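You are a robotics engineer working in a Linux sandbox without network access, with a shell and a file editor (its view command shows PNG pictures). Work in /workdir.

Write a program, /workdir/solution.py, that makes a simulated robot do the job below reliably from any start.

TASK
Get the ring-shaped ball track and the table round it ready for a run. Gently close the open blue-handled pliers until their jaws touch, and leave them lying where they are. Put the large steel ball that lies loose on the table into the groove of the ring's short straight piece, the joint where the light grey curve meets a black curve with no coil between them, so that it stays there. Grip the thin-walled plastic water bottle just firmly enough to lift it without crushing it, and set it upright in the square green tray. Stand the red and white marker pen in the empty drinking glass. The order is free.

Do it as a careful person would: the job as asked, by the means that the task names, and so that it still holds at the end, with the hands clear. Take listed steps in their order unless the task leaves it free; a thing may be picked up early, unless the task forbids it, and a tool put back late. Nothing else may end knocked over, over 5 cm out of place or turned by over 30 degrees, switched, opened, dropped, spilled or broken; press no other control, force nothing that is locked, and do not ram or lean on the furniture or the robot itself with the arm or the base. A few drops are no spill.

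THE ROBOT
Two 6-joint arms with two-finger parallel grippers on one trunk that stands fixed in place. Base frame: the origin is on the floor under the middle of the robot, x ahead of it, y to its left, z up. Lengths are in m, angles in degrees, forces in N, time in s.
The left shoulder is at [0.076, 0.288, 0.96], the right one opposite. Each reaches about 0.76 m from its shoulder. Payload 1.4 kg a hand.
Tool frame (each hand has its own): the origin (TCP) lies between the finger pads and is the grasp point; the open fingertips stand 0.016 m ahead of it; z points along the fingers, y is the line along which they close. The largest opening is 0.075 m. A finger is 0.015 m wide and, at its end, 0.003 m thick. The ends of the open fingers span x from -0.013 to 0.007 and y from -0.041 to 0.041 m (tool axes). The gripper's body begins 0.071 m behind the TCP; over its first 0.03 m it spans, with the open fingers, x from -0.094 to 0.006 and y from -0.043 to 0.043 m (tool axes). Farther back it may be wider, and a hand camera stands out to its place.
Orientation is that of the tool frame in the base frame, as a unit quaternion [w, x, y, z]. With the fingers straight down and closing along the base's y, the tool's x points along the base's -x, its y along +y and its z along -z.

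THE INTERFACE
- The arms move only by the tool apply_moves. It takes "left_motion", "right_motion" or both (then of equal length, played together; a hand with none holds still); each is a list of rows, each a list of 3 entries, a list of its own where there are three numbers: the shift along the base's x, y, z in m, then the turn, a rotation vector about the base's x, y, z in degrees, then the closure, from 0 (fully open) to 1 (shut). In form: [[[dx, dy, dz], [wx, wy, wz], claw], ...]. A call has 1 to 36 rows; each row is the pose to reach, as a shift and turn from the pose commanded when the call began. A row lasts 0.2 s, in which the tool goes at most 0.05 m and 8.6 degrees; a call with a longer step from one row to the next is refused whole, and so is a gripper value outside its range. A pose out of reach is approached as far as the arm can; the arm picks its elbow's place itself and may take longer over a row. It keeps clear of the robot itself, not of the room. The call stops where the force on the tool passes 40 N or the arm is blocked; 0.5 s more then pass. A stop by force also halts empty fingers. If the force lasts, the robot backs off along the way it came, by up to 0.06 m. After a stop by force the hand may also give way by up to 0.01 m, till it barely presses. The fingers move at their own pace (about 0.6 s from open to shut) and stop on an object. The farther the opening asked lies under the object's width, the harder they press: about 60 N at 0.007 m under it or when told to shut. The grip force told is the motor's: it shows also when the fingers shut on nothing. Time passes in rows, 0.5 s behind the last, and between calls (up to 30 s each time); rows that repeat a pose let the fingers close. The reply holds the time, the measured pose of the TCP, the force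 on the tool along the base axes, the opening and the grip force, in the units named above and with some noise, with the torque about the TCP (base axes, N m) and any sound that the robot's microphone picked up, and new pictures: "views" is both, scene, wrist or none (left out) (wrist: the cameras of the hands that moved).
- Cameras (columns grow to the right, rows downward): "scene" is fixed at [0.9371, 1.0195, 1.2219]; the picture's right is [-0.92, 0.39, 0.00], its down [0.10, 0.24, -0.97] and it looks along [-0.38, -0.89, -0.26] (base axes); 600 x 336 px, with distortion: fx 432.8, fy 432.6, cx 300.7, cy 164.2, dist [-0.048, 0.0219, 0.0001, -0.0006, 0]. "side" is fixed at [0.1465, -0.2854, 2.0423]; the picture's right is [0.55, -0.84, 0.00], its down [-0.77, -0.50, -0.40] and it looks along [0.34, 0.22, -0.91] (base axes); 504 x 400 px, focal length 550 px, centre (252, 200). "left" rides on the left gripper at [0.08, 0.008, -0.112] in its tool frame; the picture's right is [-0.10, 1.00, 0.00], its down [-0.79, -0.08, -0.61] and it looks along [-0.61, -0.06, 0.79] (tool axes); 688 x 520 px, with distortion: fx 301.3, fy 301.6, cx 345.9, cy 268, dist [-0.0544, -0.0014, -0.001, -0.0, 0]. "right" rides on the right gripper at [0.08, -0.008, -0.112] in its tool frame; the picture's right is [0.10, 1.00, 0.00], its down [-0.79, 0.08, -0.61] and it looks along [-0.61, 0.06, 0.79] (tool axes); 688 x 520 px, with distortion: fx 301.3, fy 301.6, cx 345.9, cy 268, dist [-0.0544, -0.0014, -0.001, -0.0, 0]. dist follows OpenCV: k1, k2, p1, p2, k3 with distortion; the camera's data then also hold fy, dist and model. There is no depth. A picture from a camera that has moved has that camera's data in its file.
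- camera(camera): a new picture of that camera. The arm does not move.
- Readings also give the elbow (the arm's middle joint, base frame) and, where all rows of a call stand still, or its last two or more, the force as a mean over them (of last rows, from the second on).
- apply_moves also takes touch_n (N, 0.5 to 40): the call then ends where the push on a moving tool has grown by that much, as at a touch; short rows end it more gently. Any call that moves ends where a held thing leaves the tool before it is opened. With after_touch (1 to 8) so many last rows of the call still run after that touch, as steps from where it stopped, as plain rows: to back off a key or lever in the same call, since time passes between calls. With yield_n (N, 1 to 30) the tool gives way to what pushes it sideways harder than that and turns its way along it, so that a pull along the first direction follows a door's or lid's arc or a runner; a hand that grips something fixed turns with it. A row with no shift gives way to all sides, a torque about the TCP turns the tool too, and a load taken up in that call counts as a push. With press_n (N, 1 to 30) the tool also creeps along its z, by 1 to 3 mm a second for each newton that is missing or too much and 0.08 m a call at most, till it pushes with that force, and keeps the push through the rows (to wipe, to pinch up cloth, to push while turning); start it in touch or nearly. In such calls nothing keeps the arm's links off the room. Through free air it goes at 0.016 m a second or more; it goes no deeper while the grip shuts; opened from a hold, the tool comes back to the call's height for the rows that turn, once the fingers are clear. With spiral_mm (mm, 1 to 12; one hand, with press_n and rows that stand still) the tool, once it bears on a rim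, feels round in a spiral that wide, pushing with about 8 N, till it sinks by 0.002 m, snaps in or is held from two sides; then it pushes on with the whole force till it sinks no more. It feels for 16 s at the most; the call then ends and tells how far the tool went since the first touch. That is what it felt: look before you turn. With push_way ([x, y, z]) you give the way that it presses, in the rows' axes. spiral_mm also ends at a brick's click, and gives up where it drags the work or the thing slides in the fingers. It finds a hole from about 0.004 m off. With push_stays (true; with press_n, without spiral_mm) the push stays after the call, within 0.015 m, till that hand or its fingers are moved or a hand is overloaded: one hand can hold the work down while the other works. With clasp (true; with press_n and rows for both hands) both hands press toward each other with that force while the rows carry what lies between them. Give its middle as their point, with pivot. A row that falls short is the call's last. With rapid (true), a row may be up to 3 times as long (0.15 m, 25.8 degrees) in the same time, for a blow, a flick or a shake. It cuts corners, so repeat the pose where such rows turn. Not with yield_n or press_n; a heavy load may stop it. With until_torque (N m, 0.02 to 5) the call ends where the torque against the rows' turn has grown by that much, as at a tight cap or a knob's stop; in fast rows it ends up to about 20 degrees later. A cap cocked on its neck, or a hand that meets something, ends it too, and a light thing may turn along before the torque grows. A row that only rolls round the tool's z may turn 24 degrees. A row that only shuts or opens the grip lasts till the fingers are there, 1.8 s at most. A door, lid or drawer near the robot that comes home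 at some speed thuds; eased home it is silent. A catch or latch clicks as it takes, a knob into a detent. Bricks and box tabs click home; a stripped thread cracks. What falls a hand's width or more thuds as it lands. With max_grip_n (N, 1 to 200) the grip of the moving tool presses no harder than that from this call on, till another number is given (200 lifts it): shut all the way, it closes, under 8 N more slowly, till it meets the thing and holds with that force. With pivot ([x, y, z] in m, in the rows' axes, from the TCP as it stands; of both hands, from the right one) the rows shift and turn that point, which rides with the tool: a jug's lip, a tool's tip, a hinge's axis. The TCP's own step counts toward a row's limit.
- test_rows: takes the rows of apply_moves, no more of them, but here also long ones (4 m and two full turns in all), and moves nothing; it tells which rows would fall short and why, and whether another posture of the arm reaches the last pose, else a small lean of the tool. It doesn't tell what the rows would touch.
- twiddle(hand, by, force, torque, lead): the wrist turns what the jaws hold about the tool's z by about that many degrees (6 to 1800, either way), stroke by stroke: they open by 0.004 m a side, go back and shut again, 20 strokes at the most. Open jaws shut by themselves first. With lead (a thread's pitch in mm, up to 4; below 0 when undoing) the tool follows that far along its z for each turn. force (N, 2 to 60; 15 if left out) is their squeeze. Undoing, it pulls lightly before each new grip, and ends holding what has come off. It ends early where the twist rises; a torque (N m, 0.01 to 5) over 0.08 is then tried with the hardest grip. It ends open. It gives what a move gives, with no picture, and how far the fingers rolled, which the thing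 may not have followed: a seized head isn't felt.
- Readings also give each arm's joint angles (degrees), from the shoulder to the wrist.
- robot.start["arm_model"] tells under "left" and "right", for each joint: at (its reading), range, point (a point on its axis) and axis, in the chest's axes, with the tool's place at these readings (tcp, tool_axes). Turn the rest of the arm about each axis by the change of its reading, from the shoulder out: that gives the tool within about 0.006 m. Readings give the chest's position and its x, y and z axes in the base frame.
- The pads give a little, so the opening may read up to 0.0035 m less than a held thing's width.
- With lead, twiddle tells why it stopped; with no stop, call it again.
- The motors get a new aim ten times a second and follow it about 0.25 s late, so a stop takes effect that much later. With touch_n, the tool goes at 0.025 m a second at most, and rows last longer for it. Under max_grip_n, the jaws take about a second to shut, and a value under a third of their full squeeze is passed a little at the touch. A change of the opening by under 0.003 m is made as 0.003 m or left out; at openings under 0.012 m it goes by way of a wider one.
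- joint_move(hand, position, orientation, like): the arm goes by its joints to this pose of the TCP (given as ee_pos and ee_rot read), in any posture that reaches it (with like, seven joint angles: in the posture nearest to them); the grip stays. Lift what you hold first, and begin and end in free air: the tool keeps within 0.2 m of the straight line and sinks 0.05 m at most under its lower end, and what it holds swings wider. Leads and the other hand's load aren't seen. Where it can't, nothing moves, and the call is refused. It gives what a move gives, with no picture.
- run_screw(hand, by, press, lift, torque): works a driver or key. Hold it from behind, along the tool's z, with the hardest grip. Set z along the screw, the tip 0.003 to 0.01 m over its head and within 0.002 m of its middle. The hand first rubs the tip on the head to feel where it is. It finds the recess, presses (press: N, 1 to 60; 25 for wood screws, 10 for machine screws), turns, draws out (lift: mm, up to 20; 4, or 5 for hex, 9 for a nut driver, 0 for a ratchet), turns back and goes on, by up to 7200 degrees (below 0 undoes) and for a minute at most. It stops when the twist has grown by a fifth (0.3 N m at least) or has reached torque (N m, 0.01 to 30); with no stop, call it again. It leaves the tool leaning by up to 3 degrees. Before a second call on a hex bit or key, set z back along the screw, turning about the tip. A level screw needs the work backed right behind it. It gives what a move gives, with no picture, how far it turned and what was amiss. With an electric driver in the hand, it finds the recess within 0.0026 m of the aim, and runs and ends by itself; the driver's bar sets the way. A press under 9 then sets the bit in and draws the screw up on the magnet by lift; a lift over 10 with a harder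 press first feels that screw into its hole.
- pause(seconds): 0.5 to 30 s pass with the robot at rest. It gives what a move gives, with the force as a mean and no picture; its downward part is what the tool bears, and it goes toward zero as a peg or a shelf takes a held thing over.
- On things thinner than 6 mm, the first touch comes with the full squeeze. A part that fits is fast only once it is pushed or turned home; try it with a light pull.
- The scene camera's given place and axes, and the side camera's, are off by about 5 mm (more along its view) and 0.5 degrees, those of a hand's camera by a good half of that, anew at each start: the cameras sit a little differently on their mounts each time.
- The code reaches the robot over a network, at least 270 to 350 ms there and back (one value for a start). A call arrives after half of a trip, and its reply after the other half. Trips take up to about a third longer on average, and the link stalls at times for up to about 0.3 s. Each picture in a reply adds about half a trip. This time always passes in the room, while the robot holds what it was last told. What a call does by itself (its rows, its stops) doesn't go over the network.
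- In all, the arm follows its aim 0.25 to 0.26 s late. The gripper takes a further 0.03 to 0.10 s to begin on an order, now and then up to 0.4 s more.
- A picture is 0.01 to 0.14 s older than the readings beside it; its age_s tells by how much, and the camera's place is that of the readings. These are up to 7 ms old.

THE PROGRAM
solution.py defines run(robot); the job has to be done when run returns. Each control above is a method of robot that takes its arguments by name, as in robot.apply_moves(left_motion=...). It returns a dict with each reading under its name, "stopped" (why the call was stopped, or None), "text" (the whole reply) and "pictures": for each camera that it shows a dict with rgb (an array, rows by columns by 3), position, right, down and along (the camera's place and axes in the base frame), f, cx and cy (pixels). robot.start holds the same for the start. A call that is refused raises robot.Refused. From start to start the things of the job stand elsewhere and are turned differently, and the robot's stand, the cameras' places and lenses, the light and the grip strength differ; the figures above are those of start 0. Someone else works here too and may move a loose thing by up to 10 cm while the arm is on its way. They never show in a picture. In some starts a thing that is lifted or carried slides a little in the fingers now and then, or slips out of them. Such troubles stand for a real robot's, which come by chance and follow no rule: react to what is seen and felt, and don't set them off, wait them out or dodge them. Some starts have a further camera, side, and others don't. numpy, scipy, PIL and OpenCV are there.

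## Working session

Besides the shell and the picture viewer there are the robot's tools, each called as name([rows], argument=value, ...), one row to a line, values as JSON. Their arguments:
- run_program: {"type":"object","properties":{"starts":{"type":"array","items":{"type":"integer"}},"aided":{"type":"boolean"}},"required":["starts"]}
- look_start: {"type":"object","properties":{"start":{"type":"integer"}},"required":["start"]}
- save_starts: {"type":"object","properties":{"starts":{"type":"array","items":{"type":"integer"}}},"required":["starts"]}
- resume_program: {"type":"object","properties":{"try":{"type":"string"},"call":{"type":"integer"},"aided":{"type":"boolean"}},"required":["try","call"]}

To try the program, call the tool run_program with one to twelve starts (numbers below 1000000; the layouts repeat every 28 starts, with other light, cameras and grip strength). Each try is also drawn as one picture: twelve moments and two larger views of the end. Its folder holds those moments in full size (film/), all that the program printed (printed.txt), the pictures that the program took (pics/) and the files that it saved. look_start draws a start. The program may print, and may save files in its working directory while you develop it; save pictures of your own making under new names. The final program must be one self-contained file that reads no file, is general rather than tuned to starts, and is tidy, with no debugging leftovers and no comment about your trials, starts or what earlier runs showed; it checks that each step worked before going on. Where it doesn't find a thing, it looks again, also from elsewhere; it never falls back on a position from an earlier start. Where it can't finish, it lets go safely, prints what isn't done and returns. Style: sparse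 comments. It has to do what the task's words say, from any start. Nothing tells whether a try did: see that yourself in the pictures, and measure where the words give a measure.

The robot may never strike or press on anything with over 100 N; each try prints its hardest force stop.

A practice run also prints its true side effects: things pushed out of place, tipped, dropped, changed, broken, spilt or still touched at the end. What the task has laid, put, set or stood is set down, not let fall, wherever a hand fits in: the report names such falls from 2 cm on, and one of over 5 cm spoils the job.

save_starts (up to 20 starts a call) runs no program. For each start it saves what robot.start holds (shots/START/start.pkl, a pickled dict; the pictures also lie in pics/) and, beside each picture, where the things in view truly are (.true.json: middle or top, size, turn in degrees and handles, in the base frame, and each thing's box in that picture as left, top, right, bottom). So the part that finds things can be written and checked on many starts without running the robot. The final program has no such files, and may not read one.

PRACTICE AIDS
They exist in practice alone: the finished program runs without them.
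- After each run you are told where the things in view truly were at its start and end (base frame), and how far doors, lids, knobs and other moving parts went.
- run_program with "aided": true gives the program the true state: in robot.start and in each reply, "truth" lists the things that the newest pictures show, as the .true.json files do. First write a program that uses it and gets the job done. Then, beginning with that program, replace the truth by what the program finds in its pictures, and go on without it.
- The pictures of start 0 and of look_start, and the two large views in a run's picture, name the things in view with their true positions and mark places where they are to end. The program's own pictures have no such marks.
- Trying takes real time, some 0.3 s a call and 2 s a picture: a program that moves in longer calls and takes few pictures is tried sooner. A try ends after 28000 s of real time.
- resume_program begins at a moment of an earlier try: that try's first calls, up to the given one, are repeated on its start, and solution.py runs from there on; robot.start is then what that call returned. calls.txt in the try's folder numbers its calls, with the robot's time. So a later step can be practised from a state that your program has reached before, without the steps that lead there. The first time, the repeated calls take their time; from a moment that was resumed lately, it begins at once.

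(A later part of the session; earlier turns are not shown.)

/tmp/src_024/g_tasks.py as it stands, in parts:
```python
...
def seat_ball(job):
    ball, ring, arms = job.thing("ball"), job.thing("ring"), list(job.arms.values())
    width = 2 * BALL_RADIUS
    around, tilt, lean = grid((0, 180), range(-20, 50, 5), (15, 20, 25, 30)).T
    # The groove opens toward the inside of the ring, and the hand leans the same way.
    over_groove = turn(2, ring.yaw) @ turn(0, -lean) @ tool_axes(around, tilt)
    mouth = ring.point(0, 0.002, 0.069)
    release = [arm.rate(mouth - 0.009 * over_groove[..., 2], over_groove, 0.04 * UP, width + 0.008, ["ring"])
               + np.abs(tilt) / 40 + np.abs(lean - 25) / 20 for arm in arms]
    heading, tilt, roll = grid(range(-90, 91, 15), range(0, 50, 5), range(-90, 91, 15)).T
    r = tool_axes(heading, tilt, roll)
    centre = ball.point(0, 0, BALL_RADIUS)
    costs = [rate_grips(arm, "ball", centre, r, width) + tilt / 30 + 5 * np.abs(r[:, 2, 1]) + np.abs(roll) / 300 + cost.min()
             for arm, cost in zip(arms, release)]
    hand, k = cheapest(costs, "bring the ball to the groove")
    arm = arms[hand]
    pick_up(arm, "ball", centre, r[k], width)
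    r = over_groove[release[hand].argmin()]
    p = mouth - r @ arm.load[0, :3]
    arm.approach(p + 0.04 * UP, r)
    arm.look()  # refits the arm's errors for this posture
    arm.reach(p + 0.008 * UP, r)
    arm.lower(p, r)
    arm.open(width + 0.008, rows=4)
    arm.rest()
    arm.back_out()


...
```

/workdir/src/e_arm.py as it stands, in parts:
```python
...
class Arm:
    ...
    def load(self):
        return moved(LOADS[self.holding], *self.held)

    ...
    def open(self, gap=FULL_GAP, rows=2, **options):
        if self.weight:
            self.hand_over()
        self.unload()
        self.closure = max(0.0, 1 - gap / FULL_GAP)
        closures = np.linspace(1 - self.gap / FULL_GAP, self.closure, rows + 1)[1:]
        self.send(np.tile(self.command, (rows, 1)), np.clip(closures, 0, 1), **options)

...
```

```bash
cd /workdir && ls shots/0 shots/0/pics 2>/dev/null; python3 - <<'E'
import json,glob
for f in glob.glob('shots/0/**/*scene*.true.json',recursive=True):
    d=json.load(open(f))
    print(f)
    for t in (d if isinstance(d,list) else d.get('things',d)):
        print(t)
E
```

```text
shots/0:
pics
start.pkl

shots/0/pics:
000_left.json
000_left.png
000_left.true.json
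000_right.json
000_right.png
000_right.true.json
000_scene.json
000_scene.png
000_scene.true.json
000_side.json
000_side.png
000_side.true.json
shots/0/pics/000_scene.true.json
{'name': 'pliers handle', 'centre': [0.409, -0.009, 0.755], 'moves': 'turns', 'axis': [0.0, 0.0, 1.0], 'pivot': [0.457, -0.007, 0.755], 'now': 25.0, 'shut_open': [0.0, 30.0], 'box': [297, 213, 345, 222]}
{'name': 'large steel ball', 'centre': [0.569, 0.082, 0.759], 'size': [0.018, 0.018, 0.018], 'yaw': 27.0, 'tilt': 0, 'foot_top_z': [0.75, 0.768]}
{'name': 'straight track groove', 'top': [0.655, 0.192, 0.791], 'size': [0.04, 0.017], 'yaw': -10.0}
{'name': 'water bottle', 'centre': [0.74, -0.22, 0.856], 'size': [0.064, 0.064, 0.213], 'yaw': -77.0, 'tilt': 0, 'foot_top_z': [0.75, 0.963], 'box': [182, 144, 207, 209]}
{'name': 'pin tray', 'top': [0.601, -0.163, 0.752], 'size': [0.094, 0.094], 'yaw': -135.0}
{'name': 'marker pen', 'centre': [0.638, -0.028, 0.759], 'size': [0.135, 0.02, 0.018], 'yaw': 108.0, 'tilt': 0, 'foot_top_z': [0.75, 0.768], 'box': [232, 215, 265, 236]}
{'name': 'rinsing glass', 'centre': [0.769, 0.03, 0.796], 'size': [0.08, 0.078, 0.092], 'yaw': -38.0, 'tilt': 0, 'foot_top_z': [0.75, 0.842], 'box': [184, 205, 218, 251]}
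{'name': 'pin tray', 'centre': [0.601, -0.163, 0.76], 'size': [0.1, 0.1, 0.02], 'yaw': -135.0, 'tilt': 0, 'foot_top_z': [0.75, 0.77], 'box': [223, 196, 268, 218]}
{'name': 'long-nose pliers', 'centre': [0.446, 0.021, 0.755], 'size': [0.14, 0.04, 0.014], 'yaw': -45.0, 'tilt': 0, 'foot_top_z': [0.748, 0.762], 'box': [298, 217, 343, 229]}
{'name': 'lid', 'centre': [0.74, -0.22, 0.96], 'size': [0.032, 0.032, 0.013], 'yaw': -78.0, 'tilt': 0, 'foot_top_z': [0.953, 0.966], 'box': [187, 139, 197, 145]}
{'name': 'speckled track curve', 'centre': [0.554, 0.266, 0.787], 'size': [0.108, 0.252, 0.074], 'yaw': -135.0, 'tilt': 0, 'foot_top_z': [0.75, 0.824], 'box': [277, 232, 371, 292]}
```

```bash
cd /workdir && cat src/g_tasks.py
```

```text
# ---------------------------------------------------------------- the pliers

def pliers_shut(job):
    return "pliers" in job.things and job.things["pliers"].opening <= 2


def close_pliers(job):
    """Pinches the jaws: squeezing the slanted handles would drive the pliers out of their place."""
    pliers, arms = job.thing("pliers"), list(job.arms.values())
    around, tilt = grid((0, 180), range(-30, 45, 5)).T
    r = tool_axes(pliers.yaw + around, tilt)
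    centre, width = pliers.point(0.024, 0, 0.005), 0.02
    costs = [rate_grips(arm, "pliers", centre, r, width) + np.abs(tilt) / 30 + around / 360 for arm in arms]
    hand, k = cheapest(costs, "reach the pliers")
    arm = arms[hand]
    come_down(arm, "pliers", centre, r[k], width)
    arm.open(0.0125, rows=8, max_grip_n=7)
    for gap in np.linspace(0.0095, 0.0055, 5):
        arm.open(gap)
        arm.rest()
        if arm.grip > 3 and arm.gap < 0.0115:
            break
    arm.open(arm.gap + 0.016, rows=4)
    arm.back_out()


# ---------------------------------------------------------------- the ball

PRESS_FORCE = 24


def ball_seated(job):
    return "seated ball" in job.things


def ball_pressed(job):
    return ball_seated(job) and job.ball_pressed


def seat_ball(job):
    ball, ring, arms = job.thing("ball"), job.thing("ring"), list(job.arms.values())
    width = 2 * BALL_RADIUS
    around, tilt, lean = grid((0, 180), range(-20, 50, 5), (15, 20, 25, 30)).T
    # The groove opens toward the inside of the ring, and the hand leans the same way.
    over_groove = turn(2, ring.yaw) @ turn(0, -lean) @ tool_axes(around, tilt)
    mouth = ring.point(0.003, 0.002, 0.071)
    release = [arm.rate(mouth - 0.009 * over_groove[..., 2], over_groove, 0.04 * UP, width + 0.008, ["ring"])
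               + np.abs(tilt) / 40 + np.abs(lean - 25) / 20 for arm in arms]
    heading, tilt, roll = grid(range(-90, 91, 15), range(0, 50, 5), range(-90, 91, 15)).T
    r = tool_axes(heading, tilt, roll)
    centre = ball.point(0, 0, BALL_RADIUS)
    costs = [rate_grips(arm, "ball", centre, r, width) + tilt / 30 + 5 * np.abs(r[:, 2, 1]) + np.abs(roll) / 300 + cost.min()
             for arm, cost in zip(arms, release)]
    hand, k = cheapest(costs, "bring the ball to the groove")
    arm = arms[hand]
    pick_up(arm, "ball", centre, r[k], width)
    r = over_groove[release[hand].argmin()]
    p = mouth - r @ arm.load[0, :3]
    arm.approach(p + 0.04 * UP, r)
    arm.look()  # refits the arm's errors for this posture
    arm.reach(p + 0.008 * UP, r)
    arm.lower(p, r)
    arm.open(width + 0.008, rows=4)
    arm.rest()
    arm.back_out()


def press_ball(job):
    """The ball is a tight fit. It spins on the groove's lips, so the fingertips straddle it along the groove."""
    ring, arms, tilt = job.thing("ring"), list(job.arms.values()), np.arange(0, 40, 2)
    spread = np.radians(np.maximum(tilt + 15, 33))
    r = tool_axes(ring.yaw, tilt, 90)
    p = ring.point(0, 0.0024, 0.0593) - (0.016 + BALL_RADIUS * np.cos(spread))[:, None] * r[..., 2]
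    costs = [arm.rate(p, r, -0.03 * r[..., 2], 0.014, ["ring", "seated ball"]) + tilt / 5 for arm in arms]
    hand, k = cheapest(costs, "press the ball")
    arm, p, r = arms[hand], p[k], r[k]
    arm.open(2 * BALL_RADIUS * np.sin(spread[k]))
    arm.approach(p - 0.03 * r[:, 2], r)
    ball = search({0: mouth_pattern()}, [arm.look()], job.thing("seated ball").at * [1, 1, 0] + ring.at * UP, 0.012, 0.0005, [ring.yaw])
    if ball.score < 0.4:
        raise Failed("the ball does not show in the groove")
    p = p + ball.at - ring.at
    arm.reach(p - 0.007 * r[:, 2], r)
    arm.lower(p, r, tries=1)
    try:
        job.ball_pressed = arm.push(TOUCH) - arm.push(PRESS_FORCE) > 0.002
    finally:
        arm.back_out()


# ---------------------------------------------------------------- the bottle

BOTTLE_FORCE = 6
# Under the load, the hand flexes outward by about this much, which its motors do not read.
BOTTLE_FLEX = 0.008
# The robot gives up a command if a call ends with the hand farther than about this from it.
MOST_TRAIL = 0.075


def bottle_in_tray(job):
    bottle, tray = job.things.get("bottle"), job.things.get("tray")
    return bool(bottle and tray) and np.abs((bottle.at - tray.at) @ turn(2, tray.yaw)).max() < 0.03


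def rate_in_tray(arm, p, r):
    return np.maximum(*(arm.rate(p, r, away, FULL_GAP, ["bottle"]) for away in (way_back(r), CARRY * UP)))


def plan_bottle(job):
    """The cost, the arm, and its poses at the bottle and at the tray."""
    bottle, tray = job.thing("bottle"), job.thing("tray")
    heading, tilt, height, depth = grid(range(-90, 91, 5), (70, 75, 80, 85), (0.1, 0.112), (-0.008, 0, 0.005, 0.01)).T
    r = tool_axes(heading, tilt)
    p = bottle.at + height[:, None] * UP - depth[:, None] * r[..., 2]
    cost = 40 * (depth + 0.008) + 2 * (depth > 0.008) + np.abs(tilt - 80) / 20 + 20 * (height - 0.1)
    spin, plans = turn(2, np.arange(-90, 91, 5)), [(np.inf,)]
    for arm in job.arms.values():
        costs = arm.rate(p, r, way_back(r), FULL_GAP, ["bottle"]) + cost
        for k in np.argsort(costs)[:min(30, np.isfinite(costs).sum())]:
            p1, r1 = tray.at + spin @ (p[k] - bottle.at), spin @ r[k]
            total = costs[k] + rate_in_tray(arm, p1, r1) + norm(r1[..., 2] - r[k][:, 2]) / 2
            plans.append((total.min(), arm, p[k], r[k], p1[total.argmin()], r1[total.argmin()]))
    return min(plans, key=lambda plan: plan[0])


def bottle_shift(job, views):
    """How far the bottle stands from its known place, by where the rays to its lid meet; the first view counts most."""
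    lid = job.thing("bottle").point(0, 0, LID_HEIGHT)
    firmness, pull = 0.01 * np.eye(3), np.zeros(3)
    for view, weight in zip(views, (1, 0.2)):
        ray = lid_ray(view, lid, 0.018)
        if ray is not None:
            across = weight * (np.eye(3) - np.outer(ray, ray))
            firmness, pull = firmness + across, pull + across @ (view.at - lid)
        elif evidence([view], yellow, [lid[None, None]]).item() < 0 and job.doubt("bottle"):
            raise Failed("no bottle at the known place")
    return np.linalg.solve(firmness, pull) * [1, 1, 0]


def bottle_slid(arm, view):
    """Tells by its lid whether the bottle has slid down in the fingers, and notes how it sits now."""
    at, axes = arm.carried()
    lid = at + LID_HEIGHT * axes[:, 2]
    ray = lid_ray(view, lid, 0.04)
    if ray is None:
        return False
    across = UP - ray * ray[2]
    drop = (lid - view.at) @ across / across[2]
    if drop > 0.011:
        arm.held = arm.held[0] - drop * arm.held[1][:, 2], arm.held[1]
    return drop > 0.011


def grip_bottle(arm, p, r, radius, places, clear_of):
    """Closes the fingers on the bottle, while the other hand watches it and the places it is to go to."""
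    job, watcher = arm.job, arm.other
    bottle = job.thing("bottle")
    arm.approach(p + way_back(r), r)
    watcher.aim([bottle.point(0, 0, BOTTLE_TOP + CARRY)] + places, 33, clear_of=clear_of)
    shift = bottle_shift(job, [arm.look(), watcher.look()])
    bottle.at, p = bottle.at + shift, p + shift
    for share in (0.65, 0.3):
        arm.reach(p + share * way_back(r), r, within=0.002, pace=0.2)
        bottle_shift(job, [watcher.look()])
    arm.reach(p, r, within=0.002, pace=0.2)
    arm.squeeze(BOTTLE_FORCE)
    if not 2 * radius - 0.01 < arm.gap < 2 * radius + 0.006:
        raise Failed("the fingers missed the bottle")
    if job.slips["bottle"]:
        arm.squeeze(BOTTLE_FORCE + min(job.slips["bottle"], 3))
    arm.hold("bottle")
    arm.held[0][2] += BOTTLE_FLEX
    arm.way_out = None


def fetch_bottle(job):
    """Takes the bottle by its lid to where its body is easier to grip; False if there is no such place."""
    bottle, arms = job.thing("bottle"), list(job.arms.values())
    carrier = min(arms, key=lambda arm: norm(arm_base(arm.hand) - job.thing("tray").at))
    at, yaw, effort = free_places(job, "bottle", bottle)
    places, which = np.unique(at, axis=0, return_inverse=True)
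    r = tool_axes(bearing(places - arm_base(carrier.hand)), 80)
    later = carrier.rate(places + 0.112 * UP, r, way_back(r), FULL_GAP, ["bottle"])[which.ravel()]
    good = later < np.min(later[effort < 0.01], initial=np.inf) - 1.5
    heading, tilt, depth = grid(range(-90, 91, 5), range(60, 96, 5), (-0.004, 0.002, 0.008)).T
    r = tool_axes(heading, tilt)
    p = bottle.point(0, 0, LID_HEIGHT) - depth[:, None] * r[..., 2]
    costs = np.array([arm.rate(p, r, way_back(r), FULL_GAP, ["bottle"]) + np.abs(tilt - 85) / 30 + 60 * depth for arm in arms])
    if costs.min() == np.inf or not good.any():
        return False
    hand, k = cheapest(costs, "fetch the bottle")
    grip_bottle(arms[hand], p[k], r[k], LID_RADIUS, [bottle.at], [])
    put_down(arms[hand], at[good], yaw[good], (later + effort)[good])
    return True


def pose_in_tray(arm):
    p, r = arm.placing(arm.job.thing("tray").point(0, 0, 0.002), turn(2, np.arange(-180, 180, 5)))
    k, = cheapest(rate_in_tray(arm, p, r) + norm(r[..., 2] - arm.pose()[1][:, 2]) / 2, "reach the tray")
    return p[k], r[k]


def tray_moved(job, watcher, view):
    if tray_in_place(view, job.thing("tray")) or not job.doubt("tray"):
        return False
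    job.find_again("tray", watcher)
    return True


def carry_watched(arm):
    """Brings the bottle down into the tray, looking at both on the way; returns the pose aimed at, if it got that far."""
    job, watcher, (p, r) = arm.job, arm.other, lifted_pose(arm)
    arm.weight = BOTTLE_WEIGHT
    if p[2] - arm.pose()[0][2] > 0.01:
        arm.slide(p, r, 0.2)
    if bottle_slid(arm, watcher.look()):
        return None
    p, r = pose_in_tray(arm)
    arm.travel(arm.solve(p + CARRY * UP, r), pace=0.35, straight=True, safe=0.015)
    view = watcher.look()
    if bottle_slid(arm, view) or tray_moved(job, watcher, view):
        return None
    arm.reach(p + 0.028 * UP, r, within=0.003, pace=0.2)
    arm.lower(p, r, within=0.004, tries=2)
    arm.hand_over()
    return p, r


def carry_at_once(arm):
    view = arm.other.look()
    bottle_slid(arm, view)
    tray_moved(arm.job, arm.other, view)
    p, r = pose_in_tray(arm)
    arm.hop(arm.solve(*lifted_pose(arm)), p, r, CARRY, BOTTLE_WEIGHT)
    return p, r


def move_bottle(job):
    cost, *plan = plan_bottle(job)
    if cost > 3.5 and fetch_bottle(job):
        return
    cheapest([cost], "bring the bottle to the tray")
    (arm, p, r, p1, r1), tray = plan, job.thing("tray")
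    way = arm.line(arm.solve(p + CARRY * UP, r), p1 + CARRY * UP, r1, 5)
    swept = arm.balls(way[slack(way) > 0], np.r_[PALM, moved(LOADS["bottle"], r.T @ (job.thing("bottle").at - p), r.T)])
    grip_bottle(arm, p, r, BOTTLE_RADIUS, [tray.point(0, 0, BOTTLE_TOP + CARRY), tray.at], [swept])
    trail = norm(forward(arm.hand, arm.joints + BOTTLE_WEIGHT * arm.sag(arm.joints))[0] - arm.pose()[0])
    carry = carry_watched if trail < MOST_TRAIL else carry_at_once
    for _ in range(6):
        try:
            aim = carry(arm)
        except Blocked:
            aim, carry = None, carry_at_once
        arm.rest()
        if aim and arm.pose()[0][2] - aim[0][2] < 0.011 and norm((arm.pose()[0] - aim[0])[:2]) < 0.02:
            break
    else:
        raise Failed("the bottle does not come to stand in the tray")
    arm.open(rows=4)
    arm.rest()
    arm.slide(arm.pose()[0] + way_back(aim[1]), aim[1], 0.3)


# ---------------------------------------------------------------- the pen

PEN_WIDTH = 2 * PEN_RADIUS
PEN_FOOT = np.array([PEN_HALF, 0, PEN_RADIUS])


def pen_standing(job):
    return "standing pen" in job.things


def pen_grips(at, yaw, reach, pitch, lean):
    """The point to grip and the tool's axes, so far from the end that yaw points to."""
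    centre = at + PEN_RADIUS * UP + np.asarray(PEN_HALF - reach)[..., None] * level(yaw)
    return centre, turn(2, yaw) @ turn(0, lean) @ tool_axes(180, pitch)


def in_glass(arm, foot, axes):
    """The best tool pose, its way out and its cost, for standing the pen on its foot (in the tool frame)."""
    heading, ahead, aside = grid(range(-90, 91, 10), (-10, 0, 8, 15, 22), (-12, 0, 12)).T
    standing = turn(2, heading) @ turn(1, ahead) @ turn(0, aside)
    along, r = standing[..., 2], standing @ turn(2, 180) @ turn(1, 90) @ axes.T
    p = arm.job.thing("glass").point(0, 0, GLASS_FLOOR) - 0.04 * along * [1, 1, 0] - r @ foot
    away = 0.115 * unit(along + UP)
    costs = arm.rate(p, r, away, 0.04) + np.abs(ahead - 10) / 20 + np.abs(aside) / 15
    return (values[costs.argmin()] for values in (p, r, away, costs))


def rate_pen(arm, at, yaw, reach, pitch, lean=0):
    """Cost of taking the pen with each of these grips and standing it in the glass."""
    onward = np.zeros(len(yaw))
    for hold in np.unique(np.c_[reach, pitch], axis=0):
        axes = tool_axes(180, hold[1]).T
        *_, onward[(reach == hold[0]) & (pitch == hold[1])] = in_glass(arm, 0.01 * UP + hold[0] * axes[:, 0], axes)
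    cost = rate_grips(arm, "pen", *pen_grips(at, yaw, reach, pitch, lean), PEN_WIDTH)
    return cost + onward + np.abs(pitch) / 40 + np.abs(lean) / 12 + 10 * (reach - 0.095)


def turn_pen(job, least):
    """Lays the pen down where it is easier to take by its end; False if no place makes it cost less than least."""
    pen, arms = job.thing("pen"), list(job.arms.values())
    at, yaw, effort = free_places(job, "pen", pen)
    each = np.ones(len(yaw))
    later = np.min([rate_pen(arm, at, yaw + end, reach * each, pitch * each) for arm in arms for end in (0, 180)
                    for reach, pitch in ((0.108, 15), (0.108, 0), (0.12, -10), (0.12, -20))], 0)
    good = np.argsort(later + effort / 2)[:min(300, np.sum(later < least))]
    at, yaw, later = at[good], yaw[good], later[good] + effort[good] / 2
    end, reach, pitch, lean = grid((0, 180), (0.05, 0.068, 0.086), range(-45, 46, 15), range(-45, 46, 15)).T
    centre, r = pen_grips(pen.at, pen.yaw + end, reach, pitch, lean)
    costs = np.array([rate_grips(arm, "pen", centre, r, PEN_WIDTH) + np.abs(pitch) / 40 + np.abs(lean) / 20
                      + 20 * np.abs(reach - PEN_HALF) for arm in arms])
    totals = np.full(costs.shape, np.inf)
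    for hand, k in zip(*np.unravel_index(np.argsort(costs, None)[:30], costs.shape)):
        there = pen_grips(at, yaw + end[k], reach[k], pitch[k], lean[k])
        totals[hand, k] = costs[hand, k] + np.min(later + rate_grips(arms[hand], "pen", *there, PEN_WIDTH), initial=np.inf)
    if totals.min() == np.inf:
        return False
    hand, k = cheapest(totals, "turn the pen")
    pick_up(arms[hand], "pen", centre[k], r[k], PEN_WIDTH)
    put_down(arms[hand], at, yaw + end[k], later)
    return True


def pen_slid(arm, view):
    """Tells whether the pen has turned in the fingers by more than a picture's error, and notes how it sits now."""
    along, aside, angle = grid(np.linspace(-0.012, 0.024, 10), np.linspace(-0.009, 0.009, 7), range(-45, 46, 3)).T
    (at, axes), (p, r), spin = arm.held, arm.pose(), turn(1, angle)
    middles = np.einsum("nij,nj->ni", spin, at + PEN_RADIUS * axes[:, 2] + along[:, None] * axes[:, 0])
    lengthwise = spin @ axes[:, 0] @ r.T
    scores = pen_scores([view], p + middles @ r.T + aside[:, None] * unit(np.cross(lengthwise, p - view.at)), lengthwise)
    if scores.max() < max(0.3, scores[np.abs(angle) < 8].max() + 0.12):
        return False
    arm.held = spin[scores.argmax()] @ at, spin[scores.argmax()] @ axes
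    return True


def stand_pen(job):
    pen, arms = job.thing("pen"), list(job.arms.values())
    end, reach, pitch, lean = grid((0, 180), (0.095, 0.108, 0.12), range(-30, 41, 10), range(-20, 21, 10)).T
    costs = np.array([rate_pen(arm, pen.at, pen.yaw + end, reach, pitch, lean) for arm in arms])
    if costs.min() > 4 and turn_pen(job, costs.min() - 1.5):
        return
    hand, k = cheapest(costs, "bring the pen to the glass")
    arm, watcher = arms[hand], arms[hand].other
    pick_up(arm, "pen", *pen_grips(pen.at, pen.yaw + end[k], reach[k], pitch[k], lean[k]), PEN_WIDTH)
    for _ in range(4):
        glass = job.thing("glass")
        p, r, away, cost = in_glass(arm, arm.held[0] + arm.held[1] @ PEN_FOOT, arm.held[1])
        cheapest([cost], "reach the glass")
        arm.approach(p + away, r)
        rim = glass.at + np.c_[circle(GLASS_RADIUS, 3), np.full(3, GLASS_TOP)]
        watcher.aim(np.r_[rim, [glass.point(0, 0, 0.25)]], 48, clear_of=[arm.body(arm.solve(p, r))])
        arm.look()  # refits the arm's errors for this posture
        arm.reach(p + 0.95 * away, r, within=0.003)
        view = watcher.look(at_load=True)
        if pen_slid(arm, view):
            continue
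        try:
            p, r = job.confirm("glass", view, p, r)
            break
        except Failed:
            job.find_again("glass", watcher)
    else:
        raise Failed("the pen does not come over the glass")
    arm.reach(p + 0.8 * away, r, within=0.003)
    arm.slide(p + 0.1 * away, r, 0.3)
    arm.lower(p, r, within=0.003, tries=2)
    if arm.pose()[0][2] - p[2] > 0.035:
        raise Failed("the pen does not go into the glass")
    arm.open(0.045, rows=5)
    arm.rest()
    arm.back_out()
    if standing := find_standing_pen([watcher.look()], job.thing("glass")):
        job.things["standing pen"] = standing


# ---------------------------------------------------------------- the job

STEPS = {
    "close the pliers": (pliers_shut, close_pliers),
    "put the ball in the groove": (ball_seated, seat_ball),
    "press the ball home": (ball_pressed, press_ball),
    "set the bottle in the tray": (bottle_in_tray, move_bottle),
    "stand the pen in the glass": (pen_standing, stand_pen),
}
MOST_TRIES = 8


def undone(job):
    return [step for step, (done, _) in STEPS.items() if not done(job)]


def run(robot):
    job, tries, stuck = Job(robot), Counter(), Counter()
    try:
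        job.calibrate()
        job.look_round()
        while steps := [step for step in undone(job) if tries[step] < MOST_TRIES and stuck[step] < 3]:
            # A step that finds no way waits for the others, which may clear one.
            step = min(steps, key=lambda step: stuck[step])
            tries[step] += 1
            try:
                STEPS[step][1](job)
                go_back(job)
            except Failed as failure:
                print(f"{step}: {failure}")
                stuck[step] += isinstance(failure, NoWay)
                let_go(job)
            job.look_round()
    except Failed as failure:
        print(f"giving up: {failure}")
    print("not done: " + ", ".join(undone(job)) if undone(job) else "all done")
```

```bash
cd /workdir && rm -rf /tmp/src_031 && cp -r src /tmp/src_031 && mkdir -p keep && cp -r /tmp/src_031 keep/src_031 && cp -r /tmp/src_024 keep/src_024 && cp /tmp/src_024/*.py src/ && sed -i 's/mouth = ring.point(0, 0.002, 0.069)/mouth = ring.point(0.003, 0.002, 0.071)/' src/g_tasks.py && diff -r /tmp/src_024 src; cat dev/mock.py; cat /tmp/m.sh; cat dev/build.sh
```

```text
diff -r /tmp/src_024/g_tasks.py src/g_tasks.py
41c41
<     mouth = ring.point(0, 0.002, 0.069)
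---
>     mouth = ring.point(0.003, 0.002, 0.071)
# kinematic mock: perfect arms, perception replaced by truth. usage: mock.py tasks starts...
exec(open('/workdir/dev/lib.py').read()); exec(open('/workdir/dev/truth.py').read())
import types
class Mock:
    class Refused(Exception): pass
    def __init__(s,n):
        s.start=pickle.load(open(f'/workdir/shots/{n}/start.pkl','rb')); s.st={k:v for k,v in s.start.items() if k!='pictures'}
        s.st.update(stopped=None); s.q={h:from_reading(h,s.st[h+'_joint angles']) for h in HANDS}; s.n=0; s.rows=0; s.width=0; s.trace=[]
    def rep(s):
        s.n+=1
        for h in HANDS: s.st[h+'_joint angles']=to_reading(h,s.q[h]); s.st[h+'_ee_pos']=forward(h,s.q[h])[0].tolist()
        return dict(s.st,pictures={})
    def joint_move(s,hand,position,orientation,like): s.q[hand]=from_reading(hand,like); return s.rep()
    def pause(s,seconds): return s.rep()
    def camera(s,camera): return dict(pictures={camera:s.start['pictures'][camera]})
    def apply_moves(s,**k):
        for h in HANDS:
            rows=k.get(h+'_motion')
            if not rows: continue
            assert 1<=len(rows)<=36,len(rows)
            p0,r0=forward(h,s.q[h]); pl,rl=p0,r0
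            for d,w,c in rows:
                p,r=p0+d,rotmat(np.radians(w))@r0
                assert norm(p-pl)<=.05 and np.degrees(norm(rotvec(r@rl.T)))<=8.6 and 0<=c<=1,(p-pl,np.degrees(norm(rotvec(r@rl.T))),c)
                pl,rl=p,r; q=inverse(h,p,r); s.rows+=1
                if slack(q)<-2: print('   ROW SHORT',q)
                if np.isfinite(q).all(): s.q[h]=q
                s.trace.append((h,s.q[h]))
            s.st[h+'_finger_gap']=max(FULL_GAP*(1-c),s.width if c>.87 else 0); s.st[h+'_grip_force']=6*(c>.87)
        return s.rep()

bottle_shift=lambda j,v: np.zeros(3)
bottle_slid=pen_slid=lambda *a: False
tray_in_place=lambda *a: True
find_standing_pen=lambda views,glass: Thing(glass.at,0)
Arm.look=lambda self,at_load=False,refit=True: None
Job.see_close=lambda s,n,v: s.thing(n)
def mock_round(job):
    for a in job.arms.values(): a.park()
    T=job.things
    if 'standing pen' in T: T.pop('pen',None)
    if 'ball' in T and norm(T['ball'].at-T['ring'].at)<.02: T['seated ball']=Thing(T.pop('ball').at+.05*UP)
Job.look_round=mock_round
search=lambda pat,views,centre,*a: Thing(centre,0,1)
Job.confirm=lambda s,name,view,p,r:(p,r)
def wrap(step,done,do,w):
    def f(job):
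        m=job.robot; t=time.time(); m.width=w; c=m.n; rows=m.rows; m.note=''
        try:
            do(job)
            if do==press_ball: job.ball_pressed=True
            if do==close_pliers: job.things['pliers'].opening=0
        finally: OUT.append('%s %s%.0fs'%(do.__name__[:11],m.note,time.time()-t))
    STEPS[step]=(done,f)
for (step,(done,do)),w in zip(list(STEPS.items()),(.009,.018,0,.064,.018)): wrap(step,done,do,w)
_gb=grip_bottle
def grip_bottle(arm,p,r,radius,*a):
    M.width=2*radius; q=arm.solve(p,r); b=arm.job.thing('bottle').at
    M.note+='(%s d%.0f h%.0f t%.0f e%.0f)'%(arm.hand[0],1e3*(b-p)[:2]@unit(r[:2,2]),1e3*(p-b)[2],np.degrees(np.arccos(-r[2,2])),q[2]); _gb(arm,p,r,radius,*a)
_ch=cheapest
def cheapest(costs,what):
    k=_ch(costs,what); M.note+='%s%.1f '%('lr'[k[0]] if len(k)>1 else '',np.min(costs)); return k
def mock_cal(job):
    job.calibration=types.SimpleNamespace(table=.75,errors={h:ARM_USUAL for h in HANDS},locate=lambda v:None)
    job.things=true_things(shot_truth(job.robot.k)); job.on_table=[t.at[:2].copy() for t in job.things.values()]+[job.things["ring"].point(*p)[:2] for p in circle(.15,12)+[0,.17]]
    if SHAKE: shake(job)
    job.things['bottle'].at[0]+=float(os.environ.get('FAR',0))
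Job.calibrate=mock_cal
SHAKE=int(os.environ.get('SHAKE',0))
def shake(job):
    rnd=np.random.default_rng(job.robot.k+100*SHAKE); name=rnd.choice(['ball','pen','glass','bottle','tray','pliers']); t=job.things[name]; at=t.at.copy()
    R={'ball':.012,'pen':.012,'glass':.04,'bottle':.032,'tray':.06,'pliers':.03}[name]
    for _ in range(200):
        t.at=at+rnd.uniform(.04,.1)*level(rnd.uniform(0,360))
        pts=np.array([t.point(x,0,.005) for x in {'pen':(-.06,-.03,0,.03,.06),'pliers':(-.07,-.03,.02)}.get(name,(0,))])
        d=min(s(pts).min() for s in job.solids(but=['table',name]))
        if d>R+.02 and t.at[0]>job.on_table[5][0]-.01 and t.at[1]>-.27 and norm(t.at-job.things['tray'].at)>.08*(name!='tray')-1e-9: break
    OUT.append(f'[{name} {(t.at-at)[:2].round(2)}]')
if __name__=='__main__':
  for n in map(int,sys.argv[1:] or range(28)):
    M=Mock(n); M.k=n; OUT=[]; _p=print; print=lambda *a:OUT.append(' '.join(map(str,a)))
    try: run(M)
    finally: print=_p; print(n,' | '.join(OUT),'calls',M.n,flush=True)
cd /workdir; export OMP_NUM_THREADS=1
timeout 560 python3 dev/mock.py $(seq 0 2 27) > /tmp/m0.txt 2>&1 &
timeout 560 python3 dev/mock.py $(seq 1 2 27) > /tmp/m1.txt 2>&1 &
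wait; cat /tmp/m0.txt /tmp/m1.txt | sort -n
#!/bin/bash
# usage: dev/build.sh dev/main.py
cd /workdir; cat src/*.py dev/rec.py "$@" dev/guard.py > solution.py; python3 -c "import ast;ast.parse(open('/workdir/solution.py').read())" && echo built
```

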